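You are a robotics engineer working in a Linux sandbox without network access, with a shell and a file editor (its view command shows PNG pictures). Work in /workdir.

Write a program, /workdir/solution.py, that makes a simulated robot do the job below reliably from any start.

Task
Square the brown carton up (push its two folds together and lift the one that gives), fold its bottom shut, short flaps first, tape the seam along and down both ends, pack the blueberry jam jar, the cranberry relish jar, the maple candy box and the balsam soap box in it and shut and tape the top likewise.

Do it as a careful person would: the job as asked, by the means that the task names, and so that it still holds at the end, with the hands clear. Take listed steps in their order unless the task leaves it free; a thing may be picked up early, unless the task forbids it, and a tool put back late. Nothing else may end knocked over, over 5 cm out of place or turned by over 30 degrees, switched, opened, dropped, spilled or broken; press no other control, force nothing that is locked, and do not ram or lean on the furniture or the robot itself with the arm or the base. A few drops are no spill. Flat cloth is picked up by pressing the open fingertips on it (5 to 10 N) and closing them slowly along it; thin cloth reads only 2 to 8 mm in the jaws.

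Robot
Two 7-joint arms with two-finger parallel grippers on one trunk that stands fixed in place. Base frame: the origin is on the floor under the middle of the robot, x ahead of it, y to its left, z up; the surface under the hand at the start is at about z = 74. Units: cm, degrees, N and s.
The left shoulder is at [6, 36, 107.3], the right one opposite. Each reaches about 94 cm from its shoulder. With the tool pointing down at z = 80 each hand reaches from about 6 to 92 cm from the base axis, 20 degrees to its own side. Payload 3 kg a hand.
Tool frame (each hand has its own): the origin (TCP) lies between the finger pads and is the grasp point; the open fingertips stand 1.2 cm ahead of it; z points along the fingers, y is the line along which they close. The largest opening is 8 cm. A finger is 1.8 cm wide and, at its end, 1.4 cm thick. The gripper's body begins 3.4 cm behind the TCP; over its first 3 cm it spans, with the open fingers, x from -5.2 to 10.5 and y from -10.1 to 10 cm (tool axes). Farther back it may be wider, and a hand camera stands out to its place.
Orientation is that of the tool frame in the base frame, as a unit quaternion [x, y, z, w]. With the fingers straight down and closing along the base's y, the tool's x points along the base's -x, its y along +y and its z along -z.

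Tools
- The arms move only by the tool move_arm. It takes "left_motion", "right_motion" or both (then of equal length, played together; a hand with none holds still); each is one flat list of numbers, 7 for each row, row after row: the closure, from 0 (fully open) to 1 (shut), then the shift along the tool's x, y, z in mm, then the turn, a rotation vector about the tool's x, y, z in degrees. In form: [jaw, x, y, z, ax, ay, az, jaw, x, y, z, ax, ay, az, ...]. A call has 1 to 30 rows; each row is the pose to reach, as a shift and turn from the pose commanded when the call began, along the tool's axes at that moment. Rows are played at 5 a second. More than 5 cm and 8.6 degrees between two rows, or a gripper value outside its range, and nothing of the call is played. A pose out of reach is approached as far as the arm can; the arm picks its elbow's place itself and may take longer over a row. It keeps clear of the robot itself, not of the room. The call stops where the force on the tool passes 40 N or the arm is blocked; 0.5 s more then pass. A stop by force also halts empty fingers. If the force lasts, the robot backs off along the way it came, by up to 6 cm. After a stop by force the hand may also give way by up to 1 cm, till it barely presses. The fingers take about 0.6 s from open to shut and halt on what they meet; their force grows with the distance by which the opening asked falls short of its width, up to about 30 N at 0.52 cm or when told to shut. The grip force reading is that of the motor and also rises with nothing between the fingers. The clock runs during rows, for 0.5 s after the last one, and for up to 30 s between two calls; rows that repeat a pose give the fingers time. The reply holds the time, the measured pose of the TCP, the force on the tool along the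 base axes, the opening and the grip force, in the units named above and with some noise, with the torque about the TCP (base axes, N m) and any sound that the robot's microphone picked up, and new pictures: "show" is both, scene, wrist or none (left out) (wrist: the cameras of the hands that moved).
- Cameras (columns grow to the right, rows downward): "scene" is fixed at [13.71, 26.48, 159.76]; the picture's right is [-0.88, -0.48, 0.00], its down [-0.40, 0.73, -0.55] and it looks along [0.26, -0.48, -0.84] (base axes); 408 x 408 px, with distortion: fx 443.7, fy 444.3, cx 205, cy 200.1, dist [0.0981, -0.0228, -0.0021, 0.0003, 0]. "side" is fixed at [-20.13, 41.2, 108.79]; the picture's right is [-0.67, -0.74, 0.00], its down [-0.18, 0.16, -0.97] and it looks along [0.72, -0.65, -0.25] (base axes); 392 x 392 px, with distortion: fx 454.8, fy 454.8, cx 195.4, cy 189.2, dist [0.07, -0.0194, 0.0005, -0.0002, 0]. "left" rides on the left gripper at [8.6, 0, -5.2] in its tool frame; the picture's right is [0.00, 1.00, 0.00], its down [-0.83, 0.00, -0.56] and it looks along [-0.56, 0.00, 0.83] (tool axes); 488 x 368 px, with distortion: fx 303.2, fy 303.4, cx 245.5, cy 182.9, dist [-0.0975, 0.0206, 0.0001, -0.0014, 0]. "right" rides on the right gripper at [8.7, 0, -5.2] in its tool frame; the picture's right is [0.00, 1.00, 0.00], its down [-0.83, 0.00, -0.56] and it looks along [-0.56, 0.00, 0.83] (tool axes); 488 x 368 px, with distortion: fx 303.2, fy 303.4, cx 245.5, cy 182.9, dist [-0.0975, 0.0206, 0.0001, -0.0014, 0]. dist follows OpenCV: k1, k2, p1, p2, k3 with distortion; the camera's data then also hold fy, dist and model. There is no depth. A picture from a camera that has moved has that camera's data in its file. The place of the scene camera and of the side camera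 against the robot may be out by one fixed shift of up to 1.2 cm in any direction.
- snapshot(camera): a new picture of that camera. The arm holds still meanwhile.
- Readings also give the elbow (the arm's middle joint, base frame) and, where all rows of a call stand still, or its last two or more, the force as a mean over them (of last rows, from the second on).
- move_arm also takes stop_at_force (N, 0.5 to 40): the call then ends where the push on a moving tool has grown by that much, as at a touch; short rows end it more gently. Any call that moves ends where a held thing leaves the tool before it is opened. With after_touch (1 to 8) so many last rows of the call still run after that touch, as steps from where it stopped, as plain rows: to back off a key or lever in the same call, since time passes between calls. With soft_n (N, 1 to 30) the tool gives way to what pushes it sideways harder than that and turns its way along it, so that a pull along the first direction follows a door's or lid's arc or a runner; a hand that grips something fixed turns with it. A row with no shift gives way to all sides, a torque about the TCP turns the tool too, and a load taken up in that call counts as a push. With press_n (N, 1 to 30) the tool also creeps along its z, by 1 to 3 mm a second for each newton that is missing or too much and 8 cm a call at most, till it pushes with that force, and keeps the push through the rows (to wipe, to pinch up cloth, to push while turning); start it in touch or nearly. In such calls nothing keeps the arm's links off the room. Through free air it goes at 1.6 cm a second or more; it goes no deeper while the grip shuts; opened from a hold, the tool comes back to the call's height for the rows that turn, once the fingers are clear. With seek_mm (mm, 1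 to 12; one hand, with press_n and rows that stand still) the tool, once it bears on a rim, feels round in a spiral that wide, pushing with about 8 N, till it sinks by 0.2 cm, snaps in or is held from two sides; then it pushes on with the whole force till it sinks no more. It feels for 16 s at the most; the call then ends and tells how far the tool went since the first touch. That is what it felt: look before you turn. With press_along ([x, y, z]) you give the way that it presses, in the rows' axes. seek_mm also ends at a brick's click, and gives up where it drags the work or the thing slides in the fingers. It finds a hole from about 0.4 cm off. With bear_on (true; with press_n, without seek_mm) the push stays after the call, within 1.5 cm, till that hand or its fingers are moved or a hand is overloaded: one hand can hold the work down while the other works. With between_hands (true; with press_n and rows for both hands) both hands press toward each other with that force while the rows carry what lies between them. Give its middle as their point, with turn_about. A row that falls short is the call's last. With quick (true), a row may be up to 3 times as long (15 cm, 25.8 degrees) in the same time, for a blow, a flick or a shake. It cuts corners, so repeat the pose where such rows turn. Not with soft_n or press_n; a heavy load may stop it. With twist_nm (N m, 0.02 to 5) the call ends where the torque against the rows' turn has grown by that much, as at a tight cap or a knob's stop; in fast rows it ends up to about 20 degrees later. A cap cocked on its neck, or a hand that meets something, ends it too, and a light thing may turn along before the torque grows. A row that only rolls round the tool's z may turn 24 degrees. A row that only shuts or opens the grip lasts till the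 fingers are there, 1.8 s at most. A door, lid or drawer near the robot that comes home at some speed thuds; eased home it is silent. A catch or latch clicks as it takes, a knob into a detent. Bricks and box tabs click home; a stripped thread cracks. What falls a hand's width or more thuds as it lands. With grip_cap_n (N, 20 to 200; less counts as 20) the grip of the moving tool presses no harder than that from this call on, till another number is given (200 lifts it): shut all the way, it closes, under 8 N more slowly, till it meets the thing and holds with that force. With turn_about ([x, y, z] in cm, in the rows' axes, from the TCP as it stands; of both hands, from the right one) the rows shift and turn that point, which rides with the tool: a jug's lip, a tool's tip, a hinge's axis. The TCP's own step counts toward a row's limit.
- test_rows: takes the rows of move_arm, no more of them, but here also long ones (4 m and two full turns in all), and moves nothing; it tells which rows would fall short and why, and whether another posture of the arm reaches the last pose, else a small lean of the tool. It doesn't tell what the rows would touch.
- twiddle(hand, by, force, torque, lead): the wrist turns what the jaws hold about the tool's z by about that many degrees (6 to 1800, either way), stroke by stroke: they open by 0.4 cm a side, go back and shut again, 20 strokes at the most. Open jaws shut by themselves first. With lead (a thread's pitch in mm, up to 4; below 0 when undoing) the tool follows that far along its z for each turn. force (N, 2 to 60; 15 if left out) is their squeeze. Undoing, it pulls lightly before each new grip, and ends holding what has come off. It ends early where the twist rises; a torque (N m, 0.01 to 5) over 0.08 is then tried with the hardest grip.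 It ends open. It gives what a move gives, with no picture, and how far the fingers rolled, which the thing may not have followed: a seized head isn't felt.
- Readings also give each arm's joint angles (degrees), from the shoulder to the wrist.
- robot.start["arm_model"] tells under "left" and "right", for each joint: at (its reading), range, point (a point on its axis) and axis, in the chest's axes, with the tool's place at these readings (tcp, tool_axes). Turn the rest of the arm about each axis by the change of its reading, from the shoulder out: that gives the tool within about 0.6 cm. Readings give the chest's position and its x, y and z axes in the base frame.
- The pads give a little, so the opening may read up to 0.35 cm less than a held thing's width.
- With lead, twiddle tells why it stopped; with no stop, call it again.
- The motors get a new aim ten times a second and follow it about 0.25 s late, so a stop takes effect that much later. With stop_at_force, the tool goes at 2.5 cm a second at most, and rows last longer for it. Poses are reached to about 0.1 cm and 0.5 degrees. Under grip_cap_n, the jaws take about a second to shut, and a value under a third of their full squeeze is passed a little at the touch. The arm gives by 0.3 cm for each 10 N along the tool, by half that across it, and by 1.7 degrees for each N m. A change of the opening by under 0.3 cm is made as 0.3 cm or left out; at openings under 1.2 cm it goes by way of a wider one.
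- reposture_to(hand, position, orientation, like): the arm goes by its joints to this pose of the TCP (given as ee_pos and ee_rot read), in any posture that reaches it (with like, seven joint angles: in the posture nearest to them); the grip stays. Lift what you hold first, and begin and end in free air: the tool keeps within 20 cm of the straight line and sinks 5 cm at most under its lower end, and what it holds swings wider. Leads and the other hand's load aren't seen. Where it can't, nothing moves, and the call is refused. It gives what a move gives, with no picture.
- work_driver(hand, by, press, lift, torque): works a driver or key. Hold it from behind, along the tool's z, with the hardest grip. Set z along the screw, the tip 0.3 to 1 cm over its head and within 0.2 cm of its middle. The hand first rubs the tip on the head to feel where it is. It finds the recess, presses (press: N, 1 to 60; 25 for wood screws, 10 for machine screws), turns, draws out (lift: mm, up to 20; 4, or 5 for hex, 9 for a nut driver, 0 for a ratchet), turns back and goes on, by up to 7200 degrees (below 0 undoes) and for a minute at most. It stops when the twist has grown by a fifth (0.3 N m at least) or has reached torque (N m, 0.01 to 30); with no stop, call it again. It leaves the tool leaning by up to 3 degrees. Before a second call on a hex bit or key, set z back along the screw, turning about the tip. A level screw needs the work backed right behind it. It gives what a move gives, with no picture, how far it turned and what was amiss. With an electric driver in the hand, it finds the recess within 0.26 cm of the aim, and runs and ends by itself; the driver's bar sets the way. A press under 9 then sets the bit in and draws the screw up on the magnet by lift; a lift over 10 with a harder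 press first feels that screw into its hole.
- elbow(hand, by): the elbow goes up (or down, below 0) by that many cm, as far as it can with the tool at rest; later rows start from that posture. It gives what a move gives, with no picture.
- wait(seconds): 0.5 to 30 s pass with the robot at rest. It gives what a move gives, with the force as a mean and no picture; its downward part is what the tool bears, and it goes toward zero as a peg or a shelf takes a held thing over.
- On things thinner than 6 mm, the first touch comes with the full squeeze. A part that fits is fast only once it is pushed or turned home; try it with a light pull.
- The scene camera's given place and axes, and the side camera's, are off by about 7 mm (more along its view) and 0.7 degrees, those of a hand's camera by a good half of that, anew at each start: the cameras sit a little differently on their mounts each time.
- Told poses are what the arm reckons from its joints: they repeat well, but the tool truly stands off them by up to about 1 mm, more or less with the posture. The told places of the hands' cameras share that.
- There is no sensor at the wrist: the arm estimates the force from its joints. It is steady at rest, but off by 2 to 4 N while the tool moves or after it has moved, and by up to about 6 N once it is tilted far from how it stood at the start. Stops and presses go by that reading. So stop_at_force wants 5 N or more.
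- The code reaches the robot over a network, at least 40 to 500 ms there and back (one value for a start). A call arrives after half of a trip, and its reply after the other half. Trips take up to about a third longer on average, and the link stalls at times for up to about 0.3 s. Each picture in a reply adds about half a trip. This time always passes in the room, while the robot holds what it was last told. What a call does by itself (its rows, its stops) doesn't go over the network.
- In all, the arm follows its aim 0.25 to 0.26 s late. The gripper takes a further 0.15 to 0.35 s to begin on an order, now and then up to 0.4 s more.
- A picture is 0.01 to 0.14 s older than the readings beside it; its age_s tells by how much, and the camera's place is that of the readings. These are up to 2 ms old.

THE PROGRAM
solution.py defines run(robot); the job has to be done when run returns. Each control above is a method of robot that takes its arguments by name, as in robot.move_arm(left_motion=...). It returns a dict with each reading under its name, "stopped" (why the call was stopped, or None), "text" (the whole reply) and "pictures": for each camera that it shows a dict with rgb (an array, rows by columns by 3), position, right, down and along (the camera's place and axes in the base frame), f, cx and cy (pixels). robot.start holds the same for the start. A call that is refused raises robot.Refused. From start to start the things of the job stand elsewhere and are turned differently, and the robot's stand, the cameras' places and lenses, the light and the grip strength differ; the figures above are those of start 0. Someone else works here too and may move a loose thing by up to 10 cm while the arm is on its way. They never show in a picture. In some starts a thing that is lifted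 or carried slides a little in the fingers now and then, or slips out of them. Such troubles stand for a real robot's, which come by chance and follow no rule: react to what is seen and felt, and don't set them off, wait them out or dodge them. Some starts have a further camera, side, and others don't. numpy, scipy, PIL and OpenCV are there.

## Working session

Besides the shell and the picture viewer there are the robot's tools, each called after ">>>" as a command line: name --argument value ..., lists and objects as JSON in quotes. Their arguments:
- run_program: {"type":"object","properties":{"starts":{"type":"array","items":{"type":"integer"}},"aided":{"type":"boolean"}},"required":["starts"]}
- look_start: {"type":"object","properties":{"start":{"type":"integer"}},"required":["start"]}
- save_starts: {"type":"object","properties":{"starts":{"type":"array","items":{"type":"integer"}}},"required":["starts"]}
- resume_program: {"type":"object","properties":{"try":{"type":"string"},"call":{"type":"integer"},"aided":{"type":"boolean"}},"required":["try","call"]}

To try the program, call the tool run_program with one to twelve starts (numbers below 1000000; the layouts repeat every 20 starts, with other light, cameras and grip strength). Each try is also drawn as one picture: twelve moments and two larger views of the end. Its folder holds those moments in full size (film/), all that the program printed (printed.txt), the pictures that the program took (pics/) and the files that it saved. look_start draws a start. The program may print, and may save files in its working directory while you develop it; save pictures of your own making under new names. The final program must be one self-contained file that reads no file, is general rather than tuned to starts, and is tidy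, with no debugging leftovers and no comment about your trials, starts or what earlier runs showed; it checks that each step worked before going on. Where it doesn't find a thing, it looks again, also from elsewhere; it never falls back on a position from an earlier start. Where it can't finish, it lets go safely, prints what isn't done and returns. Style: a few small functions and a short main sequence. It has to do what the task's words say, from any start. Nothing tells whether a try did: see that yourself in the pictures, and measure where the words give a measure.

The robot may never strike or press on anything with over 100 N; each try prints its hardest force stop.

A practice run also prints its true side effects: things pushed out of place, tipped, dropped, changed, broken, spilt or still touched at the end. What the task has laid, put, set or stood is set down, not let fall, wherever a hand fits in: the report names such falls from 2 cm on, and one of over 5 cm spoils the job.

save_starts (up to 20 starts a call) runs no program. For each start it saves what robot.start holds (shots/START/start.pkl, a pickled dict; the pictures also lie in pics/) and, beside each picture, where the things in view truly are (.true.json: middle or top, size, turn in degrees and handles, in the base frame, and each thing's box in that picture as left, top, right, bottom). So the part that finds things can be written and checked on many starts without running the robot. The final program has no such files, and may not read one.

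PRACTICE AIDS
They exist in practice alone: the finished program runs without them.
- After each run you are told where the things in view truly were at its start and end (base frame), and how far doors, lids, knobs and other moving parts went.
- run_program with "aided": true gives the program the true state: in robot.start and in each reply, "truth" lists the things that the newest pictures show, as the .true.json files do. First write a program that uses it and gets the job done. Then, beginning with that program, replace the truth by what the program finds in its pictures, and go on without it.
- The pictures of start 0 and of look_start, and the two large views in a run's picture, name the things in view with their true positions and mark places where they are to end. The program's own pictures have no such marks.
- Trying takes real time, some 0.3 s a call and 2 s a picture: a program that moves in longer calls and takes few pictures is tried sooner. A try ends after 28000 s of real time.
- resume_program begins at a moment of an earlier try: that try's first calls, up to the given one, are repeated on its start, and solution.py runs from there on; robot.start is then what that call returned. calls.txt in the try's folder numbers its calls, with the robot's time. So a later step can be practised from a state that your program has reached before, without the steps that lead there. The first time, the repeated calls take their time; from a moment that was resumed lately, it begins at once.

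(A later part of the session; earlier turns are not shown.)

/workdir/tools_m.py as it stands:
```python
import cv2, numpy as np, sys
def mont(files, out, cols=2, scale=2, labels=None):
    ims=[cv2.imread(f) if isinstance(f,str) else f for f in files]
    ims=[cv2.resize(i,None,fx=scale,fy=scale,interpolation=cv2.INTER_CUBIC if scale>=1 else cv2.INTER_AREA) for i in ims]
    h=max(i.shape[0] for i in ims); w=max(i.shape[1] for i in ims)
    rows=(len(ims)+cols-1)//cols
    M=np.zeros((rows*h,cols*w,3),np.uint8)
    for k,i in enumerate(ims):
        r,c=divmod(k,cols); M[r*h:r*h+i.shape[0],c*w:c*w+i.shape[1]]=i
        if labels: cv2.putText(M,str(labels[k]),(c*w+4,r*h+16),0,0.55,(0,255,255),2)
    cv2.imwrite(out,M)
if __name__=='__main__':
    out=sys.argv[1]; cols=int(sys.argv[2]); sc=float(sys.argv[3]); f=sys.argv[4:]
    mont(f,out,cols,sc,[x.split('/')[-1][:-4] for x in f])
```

>>> run_program --starts '[501,502,504,507,509,511,514,519]' --aided true

```text
start 501: the program ran to its end; ended at 931 s after 417 calls; force stops 1, the hardest at 40 N; side effects: none; picture: runs/092_start501/film.png
truly, at the start (base frame, cm): brown carton middle [42.3, -18.6, 74.2], turned -62.0 degrees; blueberry jam jar middle [59.3, 10.3, 76.8], turned 61.0 degrees; brown carton inside top [37.9, -20.9, 81.8], turned -62.0 degrees; cranberry relish jar middle [57.9, 22.2, 76.8], turned -40.0 degrees; maple candy box middle [43.4, 9.3, 75.5], turned 104.0 degrees; balsam soap box middle [40.8, 21.1, 75.5], turned 179.0 degrees; brown carton back top flap middle [57.7, -27.4, 75.1], turned to 0.0 degrees (shut 90.0, open 0.0); brown carton back wall middle [49.4, -31.8, 75.1], turned to 178.0 degrees (shut 90.0, open 0.0); carton leaflet middle [82.2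, -12.3, 87.3], turned -91.0 degrees; brown carton front top flap middle [50.6, -14.2, 74.2], turned to 0.0 degrees (shut 90.0, open 0.0); brown carton back bottom flap middle [41.1, -36.3, 75.1], turned to 0.0 degrees (shut 90.0, open 0.0); brown carton left top flap middle [48.6, -11.3, 74.8], turned to 0.0 degrees (shut 90.0, open 0.0); red tape gun middle [47.3, -52.2, 76.9], turned 12.0 degrees; brown carton left wall middle [40.7, -15.5, 74.8], turned to 2.0 degrees (shut 90.0, open 0.0); brown carton front bottom flap middle [34.0, -23.0, 74.2], turned to 0.0 degrees (shut 90.0, open 0.0); brown carton left bottom flap middle [32.7, -19.8, 74.8], turned to 0.0 degrees (shut 90.0, open 0.0)
truly, at the end (base frame, cm): brown carton middle [35.8, -22.8, 87.1], turned -90.0 degrees; blueberry jam jar middle [59.3, 10.3, 76.8], turned 61.0 degrees; brown carton inside top [43.5, -22.8, 92.1], turned -90.0 degrees; cranberry relish jar middle [57.9, 22.2, 76.8], turned -40.0 degrees; maple candy box middle [49.0, 32.0, 75.5], turned 103.0 degrees; balsam soap box middle [40.8, 21.1, 75.5], turned 179.0 degrees; brown carton right bottom flap middle [43.7, -30.5, 92.1], turned to 93.6 degrees (shut 90.0, open 0.0); brown carton right wall middle [43.5, -34.3, 87.1], turned to 87.4 degrees (shut 90.0, open 0.0); brown carton back bottom flap middle [48.1, -23.4, 95.0], turned to 52.5 degrees (shut 90.0, open 0.0); brown carton front bottom flap middle [38.9, -22.8, 95.0], turned to 53.3 degrees (shut 90.0, open 0.0); red tape gun middle [35.4, -38.7, 76.7], turned -21.0 degrees; brown carton right top flap middle [43.5, -34.2, 78.2], turned to 1.4 degrees (shut 90.0, open 0.0); brown carton back wall middle [51.1, -23.4, 87.1], turned to 92.6 degrees (shut 90.0, open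 0.0); brown carton left wall middle [43.4, -11.9, 87.1], turned to 87.4 degrees (shut 90.0, open 0.0); brown carton left bottom flap middle [43.3, -15.7, 92.0], turned to 94.8 degrees (shut 90.0, open 0.0)
truly, parts that move: brown carton back top flap turns from 90 (shut) to 0 (open) degrees: 0 at the start, -0.2 to 2.6 on the way, 1.2 at the end; brown carton back wall turns from 90 (shut) to 0 (open) degrees: 178 at the start, 45 to 178 on the way, 92.6 at the end; brown carton front top flap turns from 90 (shut) to 0 (open) degrees: 0 at the start, -0.8 to 2.2 on the way, 1 at the end; brown carton back bottom flap turns from 90 (shut) to 0 (open) degrees: 0 at the start, 0 to 90.4 on the way, 52.5 at the end; brown carton left top flap turns from 90 (shut) to 0 (open) degrees: 0 at the start, 0 to 0.1 on the way, 0.1 at the end; brown carton left wall turns from 90 (shut) to 0 (open) degrees: 2 at the start, 2 to 135 on the way, 87.4 at the end; brown carton front bottom flap turns from 90 (shut) to 0 (open) degrees: 0 at the start, 0 to 90.4 on the way, 53.3 at the end; brown carton left bottom flap turns from 90 (shut) to 0 (open) degrees: 0 at the start, -0.5 to 155.8 on the way, 94.8 at the end
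drop 0.32 #165 ([42.5, -57.6, 76.9], 24.0, 0) -> ok 207
drop 0.91 #239 ([59.4, -47.5, 76.7], -102.0, 176) -> ok 263
drop 0.53 #295 ([35.4, -38.7, 76.7], -21.0, 174) -> STOP the tape gun cannot be taken up again

start 502: the program ran to its end; ended at 1097 s after 463 calls; force stops 0; side effects: none; picture: runs/092_start502/film.png
truly, at the start (base frame, cm): brown carton middle [39.1, -18.5, 74.2], turned -86.0 degrees; blueberry jam jar middle [52.7, 1.0, 76.8], turned -85.0 degrees; brown carton inside top [34.1, -18.9, 81.8], turned -86.0 degrees; cranberry relish jar middle [53.7, 10.1, 76.8], turned -114.0 degrees; maple candy box middle [37.0, 1.6, 75.5], turned -63.0 degrees; balsam soap box middle [38.6, 13.9, 75.5], turned 29.0 degrees; brown carton back top flap middle [49.6, -32.7, 75.1], turned to 0.0 degrees (shut 90.0, open 0.0); brown carton right top flap middle [49.5, -36.2, 74.4], turned to -0.0 degrees (shut 90.0, open 0.0); brown carton back wall middle [40.3, -33.4, 75.1], turned to 178.0 degrees (shut 90.0, open 0.0); brown carton front top flap middle [48.5, -17.7, 74.2], turned to 0.0 degrees (shut 90.0, open 0.0); brown carton left top flap middle [47.8, -14.3, 74.8], turned to 0.0 degrees (shut 90.0, open 0.0); brown carton right wall middle [40.5, -36.9, 74.4], turned to 2.0 degrees (shut 90.0, open 0.0); carton leaflet middle [74.6, -19.8, 87.3], turned -94.0 degrees; brown carton left wall middle [38.8, -15.0, 74.8], turned to 2.0 degrees (shut 90.0, open 0.0); brown carton back bottom flap middle [30.9, -34.1, 75.1], turned to 0.0 degrees (shut 90.0, open 0.0); brown carton right bottom flap middle [31.6, -37.6, 74.4], turned to -0.0 degrees (shut 90.0, open 0.0)
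truly, at the end (base frame, cm): brown carton middle [35.5, -23.3, 87.1], turned -76.0 degrees; blueberry jam jar middle [60.0, 4.1, 76.8], turned -85.0 degrees; brown carton inside top [43.0, -21.5, 92.1], turned -76.0 degrees; cranberry relish jar middle [54.0, 13.1, 76.8], turned -114.0 degrees; maple candy box middle [47.1, 24.0, 75.5], turned -63.0 degrees; balsam soap box middle [38.6, 13.9, 75.5], turned 29.0 degrees; brown carton right bottom flap middle [44.6, -28.4, 92.2], turned to 91.4 degrees (shut 90.0, open 0.0); brown carton right wall middle [45.6, -32.1, 87.1], turned to 91.8 degrees (shut 90.0, open 0.0); red tape gun middle [39.7, -59.5, 76.9], turned 9.0 degrees; brown carton front bottom flap middle [38.5, -22.6, 95.0], turned to 53.3 degrees (shut 90.0, open 0.0); brown carton back bottom flap middle [47.4, -19.9, 95.0], turned to 53.4 degrees (shut 90.0, open 0.0); brown carton right top flap middle [45.6, -32.0, 78.2], turned to 0.9 degrees (shut 90.0, open 0.0); brown carton left wall middle [40.2, -10.4, 87.1], turned to 91.8 degrees (shut 90.0, open 0.0); brown carton left bottom flap middle [41.3, -14.0, 91.9], turned to 95.7 degrees (shut 90.0, open 0.0); brown carton back wall middle [50.3, -19.1, 87.1], turned to 88.2 degrees (shut 90.0, open 0.0)
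truly, parts that move: brown carton back top flap turns from 90 (shut) to 0 (open) degrees: 0 at the start, -0.9 to 2.1 on the way, 1.6 at the end; brown carton right top flap turns from 90 (shut) to 0 (open) degrees: -0 at the start, -0.1 to 0.9 on the way, 0.9 at the end; brown carton back wall turns from 90 (shut) to 0 (open) degrees: 178 at the start, 45 to 178 on the way, 88.2 at the end; brown carton front top flap turns from 90 (shut) to 0 (open) degrees: 0 at the start, -0.8 to 2.6 on the way, -0.4 at the end; brown carton left top flap turns from 90 (shut) to 0 (open) degrees: 0 at the start, 0 to 0 on the way, 0 at the end; brown carton right wall turns from 90 (shut) to 0 (open) degrees: 2 at the start, 2 to 135 on the way, 91.8 at the end; brown carton left wall turns from 90 (shut) to 0 (open) degrees: 2 at the start, 2 to 135 on the way, 91.8 at the end; brown carton back bottom flap turns from 90 (shut) to 0 (open) degrees: 0 at the start, 0 to 90.5 on the way, 53.4 at the end
drop 0.96 #181 ([48.8, -48.1, 82.7], -70.0, 90) -> ok 224
drop 0.90 #256 ([49.7, -38.6, 76.9], -127.0, 0) -> ok 300
drop 0.40 #332 ([41.0, -54.3, 76.9], 1.0, 0) -> ok 340
drop 0.63 #372 ([34.5, -40.2, 78.9], -27.0, 90) -> ok 423
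drop 0.17 #455 ([39.7, -59.5, 76.9], 9.0, 0) -> ok 461

start 504: the program ran to its end; ended at 1081 s after 516 calls; force stops 1, the hardest at 40 N; side effects: none; picture: runs/092_start504/film.png
truly, at the start (base frame, cm): brown carton middle [40.5, -11.2, 74.2], turned -101.0 degrees; blueberry jam jar middle [51.6, 14.2, 76.8], turned 64.0 degrees; brown carton inside top [35.6, -10.3, 81.8], turned -101.0 degrees; cranberry relish jar middle [51.6, 25.6, 76.8], turned -179.0 degrees; maple candy box middle [40.8, 10.0, 75.5], turned 135.0 degrees; balsam soap box middle [36.6, 19.7, 75.5], turned -4.0 degrees; carton leaflet middle [72.4, -17.2, 87.3], turned -97.0 degrees; brown carton left top flap middle [50.0, -9.5, 74.8], turned to 0.0 degrees (shut 90.0, open 0.0); brown carton front top flap middle [49.7, -13.0, 74.2], turned to 0.0 degrees (shut 90.0, open 0.0); brown carton back top flap middle [46.9, -27.7, 75.1], turned to 0.0 degrees (shut 90.0, open 0.0); brown carton left wall middle [41.1, -7.8, 74.8], turned to 2.0 degrees (shut 90.0, open 0.0); brown carton right top flap middle [45.9, -31.1, 74.4], turned to -0.0 degrees (shut 90.0, open 0.0); brown carton back wall middle [37.7, -26.0, 75.1], turned to 178.0 degrees (shut 90.0, open 0.0); brown carton right wall middle [37.0, -29.4, 74.4], turned to 2.0 degrees (shut 90.0, open 0.0); brown carton left bottom flap middle [32.3, -6.1, 74.8], turned to 0.0 degrees (shut 90.0, open 0.0); brown carton front bottom flap middle [31.3, -9.5, 74.2], turned to 0.0 degrees (shut 90.0, open 0.0)
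truly, at the end (base frame, cm): brown carton middle [36.4, -23.1, 87.1], turned -85.0 degrees; blueberry jam jar middle [51.6, 14.2, 76.8], turned 64.0 degrees; brown carton inside top [44.1, -22.3, 92.1], turned -85.0 degrees; cranberry relish jar middle [51.6, 25.6, 76.8], turned -179.0 degrees; maple candy box middle [64.0, 13.9, 75.5], turned 134.0 degrees; balsam soap box middle [36.6, 19.7, 75.5], turned -4.0 degrees; brown carton right bottom flap middle [45.0, -30.0, 92.1], turned to 93.4 degrees (shut 90.0, open 0.0); brown carton right wall middle [45.2, -33.8, 87.1], turned to 87.4 degrees (shut 90.0, open 0.0); brown carton back bottom flap middle [48.8, -22.6, 95.0], turned to 52.4 degrees (shut 90.0, open 0.0); brown carton front bottom flap middle [39.5, -22.8, 95.0], turned to 53.4 degrees (shut 90.0, open 0.0); red tape gun middle [37.0, -39.4, 76.7], turned -10.0 degrees; brown carton right top flap middle [45.1, -33.7, 78.2], turned to 1.1 degrees (shut 90.0, open 0.0); brown carton left wall middle [43.1, -11.5, 87.1], turned to 87.4 degrees (shut 90.0, open 0.0); brown carton back wall middle [51.8, -22.3, 87.1], turned to 92.6 degrees (shut 90.0, open 0.0); brown carton left bottom flap middle [43.3, -15.3, 91.9], turned to 95.6 degrees (shut 90.0, open 0.0)
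truly, parts that move: brown carton left top flap turns from 90 (shut) to 0 (open) degrees: 0 at the start, 0 to 0 on the way, 0 at the end; brown carton front top flap turns from 90 (shut) to 0 (open) degrees: 0 at the start, -0.8 to 1.4 on the way, 0.5 at the end; brown carton back top flap turns from 90 (shut) to 0 (open) degrees: 0 at the start, -0.5 to 1.9 on the way, 1.3 at the end; brown carton left wall turns from 90 (shut) to 0 (open) degrees: 2 at the start, 2 to 135 on the way, 87.4 at the end; brown carton right top flap turns from 90 (shut) to 0 (open) degrees: -0 at the start, -0.1 to 1.1 on the way, 1.1 at the end; brown carton back wall turns from 90 (shut) to 0 (open) degrees: 178 at the start, 45 to 178 on the way, 92.6 at the end; brown carton right wall turns from 90 (shut) to 0 (open) degrees: 2 at the start, 2 to 135 on the way, 87.4 at the end; brown carton left bottom flap turns from 90 (shut) to 0 (open) degrees: 0 at the start, -0.4 to 157.3 on the way, 95.6 at the end
drop 1.04 #157 ([32.1, -58.9, 76.9], 6.0, 0) -> ok 191
drop 0.11 #223 ([49.2, -65.5, 76.9], 42.0, 0) -> ok 246
drop 0.86 #278 ([45.7, -48.6, 82.7], -98.0, 90) -> ok 336
drop 0.32 #368 ([42.7, -57.9, 76.9], 14.0, 0) -> ok 376
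drop 0.60 #408 ([37.0, -39.4, 76.7], -10.0, 176) -> STOP the tape gun cannot be taken up again

start 507: the program ran to its end; ended at 977 s after 395 calls; force stops 4, the hardest at 40 N; side effects: none; picture: runs/092_start507/film.png
truly, at the start (base frame, cm): brown carton middle [42.2, -9.6, 74.2], turned -81.0 degrees; blueberry jam jar middle [52.5, 7.7, 76.8], turned -65.0 degrees; brown carton inside top [37.3, -10.4, 81.8], turned -81.0 degrees; cranberry relish jar middle [51.5, 16.5, 76.8], turned -77.0 degrees; maple candy box middle [31.8, 8.7, 75.5], turned 148.0 degrees; balsam soap box middle [42.6, 13.1, 75.5], turned -65.0 degrees; brown carton back top flap middle [53.8, -23.0, 75.1], turned to 0.0 degrees (shut 90.0, open 0.0); carton leaflet middle [77.0, -21.6, 87.3], turned -100.0 degrees; brown carton back wall middle [44.5, -24.4, 75.1], turned to 178.0 degrees (shut 90.0, open 0.0); brown carton back bottom flap middle [35.3, -25.8, 75.1], turned to 0.0 degrees (shut 90.0, open 0.0); red tape gun middle [44.7, -49.6, 76.9], turned 12.0 degrees; brown carton front top flap middle [51.5, -8.1, 74.2], turned to 0.0 degrees (shut 90.0, open 0.0); brown carton left top flap middle [50.6, -4.7, 74.8], turned to 0.0 degrees (shut 90.0, open 0.0); brown carton left wall middle [41.7, -6.1, 74.8], turned to 2.0 degrees (shut 90.0, open 0.0); brown carton front bottom flap middle [33.0, -11.0, 74.2], turned to 0.0 degrees (shut 90.0, open 0.0); brown carton left bottom flap middle [32.8, -7.5, 74.8], turned to 0.0 degrees (shut 90.0, open 0.0)
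truly, at the end (base frame, cm): brown carton middle [30.9, -8.1, 87.1], turned -96.0 degrees; blueberry jam jar middle [58.9, 8.1, 76.8], turned -66.0 degrees; brown carton inside top [38.6, -8.8, 92.1], turned -96.0 degrees; cranberry relish jar middle [51.5, 16.5, 76.8], turned -77.0 degrees; maple candy box middle [31.8, 8.7, 75.5], turned 148.0 degrees; balsam soap box middle [41.0, 16.1, 75.5], turned -66.0 degrees; brown carton left bottom flap middle [39.2, -1.7, 92.0], turned to 95.5 degrees (shut 90.0, open 0.0); brown carton left wall middle [39.7, 2.0, 87.1], turned to 87.9 degrees (shut 90.0, open 0.0); red tape gun middle [40.5, -50.4, 76.9], turned -75.0 degrees; brown carton back bottom flap middle [43.1, -9.8, 95.0], turned to 53.3 degrees (shut 90.0, open 0.0); brown carton front bottom flap middle [34.0, -8.4, 95.0], turned to 53.3 degrees (shut 90.0, open 0.0); brown carton left top flap middle [39.7, 2.0, 78.2], turned to 0.1 degrees (shut 90.0, open 0.0); brown carton back wall middle [46.2, -10.1, 87.1], turned to 92.1 degrees (shut 90.0, open 0.0); brown carton right bottom flap middle [37.9, -16.4, 92.0], turned to 94.7 degrees (shut 90.0, open 0.0)
truly, parts that move: brown carton back top flap turns from 90 (shut) to 0 (open) degrees: 0 at the start, -0.2 to 2 on the way, 1.2 at the end; brown carton back wall turns from 90 (shut) to 0 (open) degrees: 178 at the start, 45 to 178 on the way, 92.1 at the end; brown carton back bottom flap turns from 90 (shut) to 0 (open) degrees: 0 at the start, 0 to 90.5 on the way, 53.3 at the end; brown carton front top flap turns from 90 (shut) to 0 (open) degrees: 0 at the start, -0.5 to 0.9 on the way, 0.4 at the end; brown carton left top flap turns from 90 (shut) to 0 (open) degrees: 0 at the start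, 0 to 0.1 on the way, 0.1 at the end; brown carton left wall turns from 90 (shut) to 0 (open) degrees: 2 at the start, 2 to 135 on the way, 87.9 at the end; brown carton front bottom flap turns from 90 (shut) to 0 (open) degrees: 0 at the start, 0 to 90.4 on the way, 53.3 at the end; brown carton left bottom flap turns from 90 (shut) to 0 (open) degrees: 0 at the start, -0.3 to 156.9 on the way, 95.5 at the end
drop 0.84 #169 ([30.6, -52.5, 76.9], -22.0, 0) -> ok 229
drop -1.00 #262 ([51.2, -57.4, 76.9], 9.0, 0) -> ok 268
drop 0.63 #300 ([34.1, -31.7, 79.2], 3.0, 125) -> STOP the tape gun cannot be taken up again

start 509: the program ran to its end; ended at 577 s after 252 calls; force stops 0; side effects: none; picture: runs/092_start509/film.png
truly, at the start (base frame, cm): brown carton middle [38.8, -10.1, 74.2], turned -11.0 degrees; blueberry jam jar middle [50.5, 13.7, 76.8], turned -41.0 degrees; brown carton inside top [37.9, -15.0, 81.8], turned -11.0 degrees; cranberry relish jar middle [53.7, 30.1, 76.8], turned 58.0 degrees; maple candy box middle [32.8, 12.5, 75.5], turned 161.0 degrees; balsam soap box middle [39.4, 24.3, 75.5], turned -111.0 degrees; brown carton back wall middle [53.5, -13.0, 75.1], turned to 178.0 degrees (shut 90.0, open 0.0); brown carton right wall middle [57.0, -13.7, 74.4], turned to 2.0 degrees (shut 90.0, open 0.0); brown carton back bottom flap middle [51.7, -22.2, 75.1], turned to 0.0 degrees (shut 90.0, open 0.0); brown carton back top flap middle [55.4, -3.8, 75.1], turned to 0.0 degrees (shut 90.0, open 0.0); brown carton right bottom flap middle [55.2, -22.5, 74.4], turned to -0.0 degrees (shut 90.0, open 0.0); brown carton right top flap middle [58.7, -4.9, 74.4], turned to -0.0 degrees (shut 90.0, open 0.0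); carton leaflet middle [77.7, -10.6, 87.3], turned -97.0 degrees; brown carton front bottom flap middle [37.0, -19.3, 74.2], turned to 0.0 degrees (shut 90.0, open 0.0); brown carton left wall middle [35.4, -9.4, 74.8], turned to 2.0 degrees (shut 90.0, open 0.0); brown carton front top flap middle [40.7, -0.9, 74.2], turned to 0.0 degrees (shut 90.0, open 0.0)
truly, at the end (base frame, cm): brown carton middle [35.2, -21.5, 87.1], turned -113.0 degrees; blueberry jam jar middle [50.5, 13.7, 76.8], turned -41.0 degrees; brown carton inside top [42.3, -24.4, 92.1], turned -113.0 degrees; cranberry relish jar middle [53.7, 30.1, 76.8], turned 58.0 degrees; maple candy box middle [32.8, 12.5, 75.5], turned 161.0 degrees; balsam soap box middle [39.4, 24.3, 75.5], turned -111.0 degrees; brown carton right bottom flap middle [39.5, -31.4, 92.1], turned to 93.4 degrees (shut 90.0, open 0.0); brown carton right wall middle [37.9, -34.9, 87.1], turned to 88.4 degrees (shut 90.0, open 0.0); brown carton back bottom flap middle [46.4, -26.6, 95.0], turned to 53.3 degrees (shut 90.0, open 0.0); red tape gun middle [43.9, -41.9, 76.7], turned -23.0 degrees; brown carton back wall middle [49.3, -27.7, 87.1], turned to 91.6 degrees (shut 90.0, open 0.0); brown carton front bottom flap middle [38.0, -22.6, 95.0], turned to 53.0 degrees (shut 90.0, open 0.0); brown carton right top flap middle [37.9, -34.9, 78.2], turned to 0.5 degrees (shut 90.0, open 0.0); brown carton left bottom flap middle [45.0, -17.7, 92.1], turned to 93.1 degrees (shut 90.0, open 0.0); brown carton left wall middle [46.6, -14.3, 87.1], turned to 88.4 degrees (shut 90.0, open 0.0); brown carton back top flap middle [49.2, -27.7, 77.8], turned to 0.1 degrees (shut 90.0, open 0.0)
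truly, parts that move: brown carton back wall turns from 90 (shut) to 0 (open) degrees: 178 at the start, 45 to 178 on the way, 91.6 at the end; brown carton right wall turns from 90 (shut) to 0 (open) degrees: 2 at the start, 2 to 135 on the way, 88.4 at the end; brown carton back bottom flap turns from 90 (shut) to 0 (open) degrees: 0 at the start, 0 to 90.4 on the way, 53.3 at the end; brown carton back top flap turns from 90 (shut) to 0 (open) degrees: 0 at the start, 0 to 2.1 on the way, 0.1 at the end; brown carton right bottom flap turns from 90 (shut) to 0 (open) degrees: -0 at the start, -0.1 to 154.4 on the way, 93.4 at the end; brown carton right top flap turns from 90 (shut) to 0 (open) degrees: -0 at the start, -0 to 0.5 on the way, 0.5 at the end; brown carton front bottom flap turns from 90 (shut) to 0 (open) degrees: 0 at the start, 0 to 90.4 on the way, 53 at the end; brown carton left wall turns from 90 (shut) to 0 (open) degrees: 2 at the start, 2 to 135 on the way, 88.4 at the end
drop 0.60 #181 ([43.8, -42.3, 76.7], -25.0, 176) -> STOP the tape gun cannot be taken up again

start 511: the program ran to its end; ended at 840 s after 388 calls; force stops 1, the hardest at 40 N; side effects: none; picture: runs/092_start511/film.png
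truly, at the start (base frame, cm): brown carton middle [48.0, -4.0, 74.2], turned -90.0 degrees; blueberry jam jar middle [52.2, 15.1, 76.8], turned 102.0 degrees; brown carton inside top [43.0, -4.0, 81.8], turned -90.0 degrees; cranberry relish jar middle [53.1, 24.0, 76.8], turned -40.0 degrees; maple candy box middle [36.0, 18.7, 75.5], turned 67.0 degrees; balsam soap box middle [43.7, 29.7, 75.5], turned -169.0 degrees; brown carton back top flap middle [57.4, -19.0, 75.1], turned to 0.0 degrees (shut 90.0, open 0.0); brown carton back wall middle [48.0, -19.0, 75.1], turned to 178.0 degrees (shut 90.0, open 0.0); brown carton front top flap middle [57.4, -4.0, 74.2], turned to 0.0 degrees (shut 90.0, open 0.0); brown carton right top flap middle [57.0, -22.5, 74.4], turned to -0.0 degrees (shut 90.0, open 0.0); brown carton left top flap middle [57.0, -0.5, 74.8], turned to 0.0 degrees (shut 90.0, open 0.0); brown carton right wall middle [48.0, -22.5, 74.4], turned to 2.0 degrees (shut 90.0, open 0.0); brown carton left wall middle [48.0, -0.5, 74.8], turned to 2.0 degrees (shut 90.0, open 0.0); brown carton back bottom flap middle [38.6, -19.0, 75.1], turned to 0.0 degrees (shut 90.0, open 0.0); carton leaflet middle [82.0, -11.5, 87.3], turned -90.0 degrees; brown carton right bottom flap middle [39.0, -22.5, 74.4], turned to -0.0 degrees (shut 90.0, open 0.0)
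truly, at the end (base frame, cm): brown carton middle [34.1, -18.9, 87.1], turned -82.0 degrees; blueberry jam jar middle [52.2, 15.1, 76.8], turned 102.0 degrees; brown carton inside top [41.7, -17.8, 92.1], turned -82.0 degrees; cranberry relish jar middle [53.1, 24.0, 76.8], turned -40.0 degrees; maple candy box middle [36.0, 18.7, 75.5], turned 67.0 degrees; balsam soap box middle [43.7, 29.7, 75.5], turned -169.0 degrees; red tape gun middle [45.5, -57.0, 76.9], turned -1.0 degrees; brown carton right wall middle [43.3, -28.6, 87.1], turned to 92.0 degrees (shut 90.0, open 0.0); brown carton right bottom flap middle [42.6, -24.9, 92.0], turned to 94.6 degrees (shut 90.0, open 0.0); brown carton left wall middle [40.1, -6.5, 87.1], turned to 92.0 degrees (shut 90.0, open 0.0); brown carton left bottom flap middle [40.8, -10.2, 92.2], turned to 92.5 degrees (shut 90.0, open 0.0); brown carton front bottom flap middle [37.2, -18.5, 95.0], turned to 53.4 degrees (shut 90.0, open 0.0); brown carton back bottom flap middle [46.2, -16.6, 95.0], turned to 53.3 degrees (shut 90.0, open 0.0); brown carton right top flap middle [43.3, -28.6, 78.2], turned to 0.8 degrees (shut 90.0, open 0.0); brown carton left top flap middle [40.1, -6.5, 78.2], turned to 0.3 degrees (shut 90.0, open 0.0); brown carton back wall middle [49.3, -16.2, 87.1], turned to 88.0 degrees (shut 90.0, open 0.0)
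truly, parts that move: brown carton back top flap turns from 90 (shut) to 0 (open) degrees: 0 at the start, -0.3 to 2.7 on the way, 1.6 at the end; brown carton back wall turns from 90 (shut) to 0 (open) degrees: 178 at the start, 45 to 178 on the way, 88 at the end; brown carton front top flap turns from 90 (shut) to 0 (open) degrees: 0 at the start, -0.6 to 1.7 on the way, -0.6 at the end; brown carton right top flap turns from 90 (shut) to 0 (open) degrees: -0 at the start, -0.1 to 1.5 on the way, 0.8 at the end; brown carton left top flap turns from 90 (shut) to 0 (open) degrees: 0 at the start, 0 to 0.3 on the way, 0.3 at the end; brown carton right wall turns from 90 (shut) to 0 (open) degrees: 2 at the start, 2 to 135 on the way, 92 at the end; brown carton left wall turns from 90 (shut) to 0 (open) degrees: 2 at the start, 2 to 135 on the way, 92 at the end; brown carton back bottom flap turns from 90 (shut) to 0 (open) degrees: 0 at the start, 0 to 90.4 on the way, 53.3 at the end
drop 0.77 #141 ([45.3, -43.6, 82.7], -99.0, 90) -> ok 183
drop 0.39 #215 ([38.8, -40.4, 76.7], -1.0, 175) -> ok 260
drop 1.09 #292 ([35.9, -49.2, 76.9], -9.0, 0) -> ok 311
drop -1.00 #342 ([46.0, -56.6, 76.9], -8.0, 0) -> ok 348
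drop 0.18 #380 ([45.5, -57.0, 76.9], -1.0, 0) -> ok 386

start 514: the program ran to its end; ended at 500 s after 290 calls; force stops 0; side effects: gift gun on the floor; picture: runs/092_start514/film.png
truly, at the start (base frame, cm): brown carton middle [47.6, -17.6, 74.2], turned -94.0 degrees; blueberry jam jar middle [63.4, 6.1, 76.8], turned 159.0 degrees; brown carton inside top [42.7, -17.3, 81.8], turned -94.0 degrees; cranberry relish jar middle [64.2, 14.7, 76.8], turned -90.0 degrees; maple candy box middle [42.0, 3.3, 75.5], turned -137.0 degrees; balsam soap box middle [44.9, 17.2, 75.5], turned -153.0 degrees; brown carton back top flap middle [55.8, -33.3, 75.1], turned to 0.0 degrees (shut 90.0, open 0.0); brown carton right top flap middle [55.2, -36.8, 74.4], turned to -0.0 degrees (shut 90.0, open 0.0); brown carton back wall middle [46.5, -32.6, 75.1], turned to 178.0 degrees (shut 90.0, open 0.0); brown carton front top flap middle [57.0, -18.3, 74.2], turned to 0.0 degrees (shut 90.0, open 0.0); brown carton right wall middle [46.2, -36.1, 74.4], turned to 2.0 degrees (shut 90.0, open 0.0); carton leaflet middle [85.3, -21.7, 87.3], turned -101.0 degrees; brown carton left top flap middle [56.8, -14.8, 74.8], turned to 0.0 degrees (shut 90.0, open 0.0); red tape gun middle [53.2, -55.3, 76.9], turned 25.0 degrees; brown carton left wall middle [47.9, -14.1, 74.8], turned to 2.0 degrees (shut 90.0, open 0.0); brown carton back bottom flap middle [37.1, -31.9, 75.1], turned to 0.0 degrees (shut 90.0, open 0.0)
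truly, at the end (base frame, cm): brown carton middle [35.4, -23.7, 87.1], turned -100.0 degrees; blueberry jam jar middle [63.4, 6.1, 76.8], turned 159.0 degrees; brown carton inside top [42.9, -25.0, 92.1], turned -100.0 degrees; cranberry relish jar middle [64.2, 14.7, 76.8], turned -90.0 degrees; maple candy box middle [58.0, 24.9, 75.5], turned -137.0 degrees; balsam soap box middle [44.9, 17.2, 75.5], turned -153.0 degrees; brown carton right bottom flap middle [41.6, -31.9, 92.1], turned to 93.3 degrees (shut 90.0, open 0.0); brown carton right wall middle [41.1, -35.7, 87.1], turned to 92.0 degrees (shut 90.0, open 0.0); brown carton back bottom flap middle [47.6, -25.2, 95.0], turned to 53.3 degrees (shut 90.0, open 0.0); brown carton front bottom flap middle [38.4, -24.2, 95.0], turned to 53.3 degrees (shut 90.0, open 0.0); brown carton right top flap middle [41.1, -35.6, 78.2], turned to 1.1 degrees (shut 90.0, open 0.0); brown carton back wall middle [50.6, -25.7, 87.1], turned to 88.0 degrees (shut 90.0, open 0.0); brown carton left wall middle [44.9, -13.7, 87.1], turned to 92.0 degrees (shut 90.0, open 0.0); brown carton left bottom flap middle [44.4, -17.5, 92.1], turned to 94.0 degrees (shut 90.0, open 0.0); brown carton back top flap middle [50.6, -25.7, 77.8], turned to 0.4 degrees (shut 90.0, open 0.0)
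truly, parts that move: brown carton back top flap turns from 90 (shut) to 0 (open) degrees: 0 at the start, -0.3 to 1.1 on the way, 0.4 at the end; brown carton right top flap turns from 90 (shut) to 0 (open) degrees: -0 at the start, -0 to 1.1 on the way, 1.1 at the end; brown carton back wall turns from 90 (shut) to 0 (open) degrees: 178 at the start, 45 to 178 on the way, 88 at the end; brown carton front top flap turns from 90 (shut) to 0 (open) degrees: 0 at the start, 0 to 1.3 on the way, 0.7 at the end; brown carton right wall turns from 90 (shut) to 0 (open) degrees: 2 at the start, 2 to 135 on the way, 92 at the end; brown carton left top flap turns from 90 (shut) to 0 (open) degrees: 0 at the start, 0 to 0 on the way, 0 at the end; brown carton left wall turns from 90 (shut) to 0 (open) degrees: 2 at the start, 2 to 135 on the way, 92 at the end; brown carton back bottom flap turns from 90 (shut) to 0 (open) degrees: 0 at the start, 0 to 90.4 on the way, 53.3 at the end
drop 0.16 #121 ([50.6, -58.1, 76.9], 32.0, 0) -> ok 129
drop 0.49 #161 ([50.6, -58.1, 86.9], 32.0, 0) -> STOP the tape gun cannot be taken up again

start 519: the program ran to its end; ended at 888 s after 420 calls; force stops 3, the hardest at 40 N; side effects: gift gun on the floor; picture: runs/092_start519/film.png
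truly, at the start (base frame, cm): brown carton middle [54.5, -25.5, 74.2], turned -100.0 degrees; blueberry jam jar middle [60.2, -6.7, 76.8], turned 143.0 degrees; brown carton inside top [49.6, -24.6, 81.8], turned -100.0 degrees; cranberry relish jar middle [58.0, 5.1, 76.8], turned 168.0 degrees; maple candy box middle [42.6, -2.1, 75.5], turned 170.0 degrees; balsam soap box middle [43.2, 7.8, 75.5], turned -155.0 degrees; brown carton back wall middle [51.9, -40.2, 75.1], turned to 178.0 degrees (shut 90.0, open 0.0); brown carton back top flap middle [61.1, -41.9, 75.1], turned to 0.0 degrees (shut 90.0, open 0.0); brown carton right wall middle [51.3, -43.7, 74.4], turned to 2.0 degrees (shut 90.0, open 0.0); brown carton back bottom flap middle [42.6, -38.6, 75.1], turned to 0.0 degrees (shut 90.0, open 0.0); brown carton right top flap middle [60.1, -45.2, 74.4], turned to -0.0 degrees (shut 90.0, open 0.0); brown carton left wall middle [55.1, -22.0, 74.8], turned to 2.0 degrees (shut 90.0, open 0.0); brown carton front top flap middle [63.7, -27.1, 74.2], turned to 0.0 degrees (shut 90.0, open 0.0); brown carton right bottom flap middle [42.4, -42.1, 74.4], turned to -0.0 degrees (shut 90.0, open 0.0); brown carton left top flap middle [64.0, -23.6, 74.8], turned to 0.0 degrees (shut 90.0, open 0.0); brown carton front bottom flap middle [45.3, -23.8, 74.2], turned to 0.0 degrees (shut 90.0, open 0.0)
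truly, at the end (base frame, cm): brown carton middle [34.8, -23.9, 87.1], turned -96.0 degrees; blueberry jam jar middle [68.0, 0.0, 76.8], turned 143.0 degrees; brown carton inside top [42.4, -24.7, 92.1], turned -96.0 degrees; cranberry relish jar middle [58.0, 5.1, 76.8], turned 168.0 degrees; maple candy box middle [56.1, 16.0, 75.5], turned 170.0 degrees; balsam soap box middle [41.1, 13.0, 75.5], turned -155.0 degrees; brown carton right bottom flap middle [41.5, -31.7, 92.0], turned to 95.0 degrees (shut 90.0, open 0.0); brown carton right wall middle [41.2, -35.5, 87.1], turned to 92.2 degrees (shut 90.0, open 0.0); brown carton back bottom flap middle [47.1, -24.6, 95.0], turned to 53.3 degrees (shut 90.0, open 0.0); brown carton front bottom flap middle [37.8, -24.2, 95.0], turned to 53.3 degrees (shut 90.0, open 0.0); brown carton right top flap middle [41.2, -35.5, 78.2], turned to -0.0 degrees (shut 90.0, open 0.0); brown carton back wall middle [50.1, -25.0, 87.1], turned to 87.8 degrees (shut 90.0, open 0.0); brown carton left wall middle [43.7, -13.3, 87.1], turned to 92.2 degrees (shut 90.0, open 0.0); brown carton left bottom flap middle [43.4, -17.1, 92.1], turned to 93.4 degrees (shut 90.0, open 0.0)
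truly, parts that move: brown carton back wall turns from 90 (shut) to 0 (open) degrees: 178 at the start, 45 to 178 on the way, 87.8 at the end; brown carton back top flap turns from 90 (shut) to 0 (open) degrees: 0 at the start, -0.1 to 1.4 on the way, 1.3 at the end; brown carton right wall turns from 90 (shut) to 0 (open) degrees: 2 at the start, 2 to 135 on the way, 92.2 at the end; brown carton back bottom flap turns from 90 (shut) to 0 (open) degrees: 0 at the start, 0 to 90.4 on the way, 53.3 at the end; brown carton right top flap turns from 90 (shut) to 0 (open) degrees: -0 at the start, -0 to -0 on the way, -0 at the end; brown carton left wall turns from 90 (shut) to 0 (open) degrees: 2 at the start, 2 to 135 on the way, 92.2 at the end; brown carton front top flap turns from 90 (shut) to 0 (open) degrees: 0 at the start, 0 to 2.8 on the way, 0.1 at the end; brown carton right bottom flap turns from 90 (shut) to 0 (open) degrees: -0 at the start, -0 to 156.4 on the way, 95 at the end
drop 0.20 #165 ([48.6, -62.5, 76.9], -4.0, 0) -> ok 173
drop 0.95 #205 ([56.0, -37.2, 78.9], -156.0, 90) -> ok 283
drop 0.45 #315 ([49.5, -62.8, 86.9], -2.0, 0) -> STOP the tape gun cannot be taken up again
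```

```bash
cd /workdir; for s in 501 504 509; do echo == $s; tac runs/092_start$s/log.txt | sed '/^DROP/q' | tac | head -22 | cut -c1-220; done; echo; for s in 501 504 507 511 519; do echo == $s; grep -n "40\.[0-9] N\|passed 40\| 4[0-9] N" runs/092_start$s/log.txt | cut -c1-200; done
```

```text
== 501
DROP 0.5318497001674873
      lim 306 right j4=172 look
#307 handle [ 26.9  -33.57 -20.59   0.  ] 0.93 ([35.4, -38.7, 76.7], -21.0, 174)
    gun [ 26.9  -33.57 -20.59   0.  ] False 0.4351912
  !309 move_arm in ['right_gun', 'draw_clear'] stopped in row 22 (right hand): the force on the tool changed by as much as was asked
#310 drawn True
      lim 324 right j4=172 look
#325 handle [ 26.89 -33.59 -20.92   0.  ] 0.93 ([35.4, -38.7, 76.7], -21.0, 174)
    gun [ 26.89 -33.59 -20.92   0.  ] False 0.44638613
  !327 move_arm in ['right_gun', 'draw_clear'] stopped in row 22 (right hand): the force on the tool changed by as much as was asked
#328 drawn True
#339 handle [ 27.07 -33.69 -21.37   0.  ] 0.95 ([35.4, -38.7, 76.7], -21.0, 174)
    gun [ 27.07 -33.69 -21.37   0.  ] False 0.4411196
  !341 move_arm in ['right_gun', 'draw_clear'] stopped in row 21 (right hand): the force on the tool changed by as much as was asked
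#342 drawn True
      lim 356 right j4=172 look
#357 handle [ 26.96 -33.57 -21.31   0.  ] 0.93 ([35.4, -38.7, 76.7], -21.0, 174)
    gun [ 26.96 -33.57 -21.31   0.  ] False 0.44062936
  !359 move_arm in ['right_gun', 'draw_clear'] stopped in row 22 (right hand): the force on the tool changed by as much as was asked
#360 drawn True
#371 handle [ 27.06 -33.68 -21.3    0.  ] 0.94 ([35.4, -38.7, 76.7], -21.0, 174)
    gun [ 27.06 -33.68 -21.3    0.  ] False 0.4477723
== 504
DROP 0.5964829545587628
#418 handle [ 28.12 -36.01  -9.87   0.  ] 0.97 ([37.0, -39.4, 76.7], -10.0, 176)
    gun [ 28.12 -36.01  -9.87   0.  ] False 0.46118557
  !420 move_arm in ['right_gun', 'draw_clear'] stopped in row 22 (right hand): the force on the tool changed by as much as was asked
#421 drawn True
#432 handle [ 28.05 -35.99 -10.26   0.  ] 0.97 ([37.0, -39.4, 76.7], -10.0, 176)
    gun [ 28.05 -35.99 -10.26   0.  ] False 0.45534912
  !434 move_arm in ['right_gun', 'draw_clear'] stopped in row 22 (right hand): the force on the tool changed by as much as was asked
#435 drawn True
#448 handle [ 28.03 -35.98 -10.2    0.  ] 0.97 ([37.0, -39.4, 76.7], -10.0, 176)
    gun [ 28.03 -35.98 -10.2    0.  ] False 0.46109328
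  !450 move_arm in ['right_gun', 'draw_clear'] stopped in row 22 (right hand): the force on the tool changed by as much as was asked
#451 drawn True
#464 handle [ 28.08 -36.01 -10.21   0.  ] 0.97 ([37.0, -39.4, 76.7], -10.0, 176)
    gun [ 28.08 -36.01 -10.21   0.  ] False 0.482897
  !466 move_arm in ['right_gun', 'draw_clear'] stopped in row 21 (right hand): the force on the tool changed by as much as was asked
#467 drawn True
#478 handle [ 28.07 -35.98 -10.11   0.  ] 0.97 ([37.0, -39.4, 76.7], -10.0, 176)
    gun [ 28.07 -35.98 -10.11   0.  ] False 0.46740925
  !480 move_arm in ['right_gun', 'draw_clear'] stopped in row 22 (right hand): the force on the tool changed by as much as was asked
#481 drawn True
#494 handle [ 28.   -36.   -10.25   0.  ] 0.97 ([37.0, -39.4, 76.7], -10.0, 176)
== 509
DROP 0.6007481410981619
#185 handle [ 35.62 -36.35 -23.99   0.  ] 0.94 ([43.9, -42.0, 76.7], -24.0, 175)
    gun [ 35.62 -36.35 -23.99   0.  ] False 0.37712333
  !187 move_arm in ['right_gun', 'draw_clear'] stopped in row 22 (right hand): the force on the tool changed by as much as was asked
#189 drawn True
#196 handle [ 35.47 -36.56 -22.68   0.  ] 0.95 ([43.9, -41.9, 76.7], -23.0, 176)
    gun [ 35.47 -36.56 -22.68   0.  ] False 0.42881215
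  !198 move_arm in ['right_gun', 'draw_clear'] stopped in row 22 (right hand): the force on the tool changed by as much as was asked
#199 drawn True
#206 handle [ 35.44 -36.49 -23.03   0.  ] 0.94 ([43.9, -41.9, 76.7], -23.0, 176)
    gun [ 35.44 -36.49 -23.03   0.  ] False 0.44594717
  !208 move_arm in ['right_gun', 'draw_clear'] stopped in row 22 (right hand): the force on the tool changed by as much as was asked
#209 drawn True
#216 handle [ 35.5  -36.56 -22.81   0.  ] 0.96 ([43.9, -41.9, 76.7], -23.0, 176)
    gun [ 35.5  -36.56 -22.81   0.  ] False 0.43790352
  !218 move_arm in ['right_gun', 'draw_clear'] stopped in row 22 (right hand): the force on the tool changed by as much as was asked
#219 drawn True
#226 handle [ 35.46 -36.5  -22.72   0.  ] 0.95 ([43.9, -41.9, 76.7], -23.0, 176)
    gun [ 35.46 -36.5  -22.72   0.  ] False 0.44174904
  !228 move_arm in ['right_gun', 'draw_clear'] stopped in row 22 (right hand): the force on the tool changed by as much as was asked
#229 drawn True
#236 handle [ 35.49 -36.54 -22.9    0.  ] 0.96 ([43.9, -41.9, 76.7], -23.0, 176)

== 501
3:  !48 move_arm in ['put_aside', 'take'] stopped in row 8 (left hand): the force on the tool passed its limit at 40 N (the readings are from after the stop)
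== 504
52:  !271 move_arm in ['<module>', 'run'] heard: thud / stopped in row 16 (left hand): the force on the tool passed its limit at 40 N (the readings are from after the stop)
== 507
63:  !293 move_arm in ['<module>', 'run'] heard: thud / stopped in row 13 (left hand): the force on the tool passed its limit at 40 N (the readings are from after the stop)
69:  !316 move_arm in ['right_gun', 'draw_clear'] stopped in row 30 (right hand): the force on the tool passed its limit at 40 N (the readings are from after the stop)
74:  !328 move_arm in ['right_gun', 'draw_clear'] stopped in row 5 (right hand): the force on the tool passed its limit at 40 N (the readings are from after the stop)
91:  !376 move_arm in ['right_gun', 'draw_clear'] stopped in row 10 (right hand): the force on the tool passed its limit at 40 N (the readings are from after the stop)
== 511
14:  !134 move_arm in ['<module>', 'run'] heard: thud / stopped in row 15 (left hand): the force on the tool passed its limit at 40 N (the readings are from after the stop)
== 519
30:  !198 move_arm in ['<module>', 'run'] heard: thud / stopped in row 19 (left hand): the force on the tool passed its limit at 40 N (the readings are from after the stop)
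40:  !226 move_arm in ['right_gun', 'tip_gun'] stopped in row 27 (right hand): the force on the tool passed its limit at 40 N (the readings are from after the stop)
43:  !239 move_arm in ['right_gun', 'tip_gun'] stopped in row 26 (right hand): the force on the tool passed its limit at 40 N (the readings are from after the stop)
```

```bash
cd /workdir; head -12 runs/092_start501/log.txt | cut -c1-220; sed -n 36,62p runs/092_start501/calls.txt | tr '\n' ';'; ls runs/092_start501/pics/*_left.png | head -20 | xargs -n1 basename | tr '\n' ' '; python3 tools_m.py tmp/a.png 4 0.6 $(ls runs/092_start501/pics/*_left.png | sed -n 6,17p)
```

```text
#36 took tape gun [ 47.32 -52.25  12.36] ([47.3, -52.5, 78.9], 12.0, 0) o 2.2
    ~37 t=57.0 tape gun rel [-4.29  1.76  0.92] z 84 tilt 0 o 2.2 g 27.0 F [-0.3  0.  -5.2] T [ 0.09  0.34 -0.18]
  !48 move_arm in ['put_aside', 'take'] stopped in row 8 (left hand): the force on the tool passed its limit at 40 N (the readings are from after the stop)
#58 took maple candy box [ 42.22   4.14 822.81] ([42.3, 4.2, 77.5], 103.0, 0) o 4.9
    ~59 t=100.0 maple can rel [-0.04  0.03  1.41] z 84 tilt 0 o 4.9 g 16.3 F [-0.2 -0.1 -1.5] T [ 0.01 -0.07  0.11]
      lim 63 left j7=-209 release
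      lim 64 left j7=-209 rest
#67 sheet [ 42.39 -18.96] -61.8 0.94 ([42.3, -18.6, 74.2], -62.0, 0)
#87 sheet [ 46.97 -16.76] -95.8 0.93 ([47.0, -16.3, 74.2], -96.0, 0)
#101 locate [ 46.7  -18.13 -95.82   0.  ] 0.99 bawa=95 tilt 0 ([41.9, -16.3, 81.8], -96.0)
#114 locate [ 44.22 -18.17 -86.29  -8.6 ] 0.96 bawa=99 tilt 90 ([44.2, -16.9, 92.1], -86.0)
#124 locate [  42.32  -25.06 -110.68   -1.23] 0.94 bawa=90 tilt 90 ([42.3, -24.9, 92.1], -111.0)
36 55.7 s move_arm;37 57.0 s move_arm;38 58.6 s move_arm;39 60.9 s move_arm;40 63.4 s move_arm;41 65.9 s move_arm;42 67.3 s move_arm;43 68.7 s reposture_to;44 72.4 s move_arm;45 72.6 s snapshot;46 75.5 s move_arm;47 75.7 s snapshot;48 79.1 s move_arm;49 80.4 s move_arm;50 82.5 s move_arm;51 82.7 s snapshot;52 84.0 s move_arm;53 84.2 s snapshot;54 91.2 s move_arm;55 91.4 s snapshot;56 95.0 s move_arm;57 97.5 s move_arm;58 98.8 s move_arm;59 100.0 s move_arm;60 103.5 s move_arm;61 105.8 s move_arm;62 107.9 s move_arm;000_left.png 006_left.png 009_left.png 018_left.png 020_left.png 025_left.png 027_left.png 030_left.png 032_left.png 056_left.png 058_left.png 063_left.png 065_left.png 069_left.png 098_left.png 100_left.png 103_left.png 105_left.png 
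```

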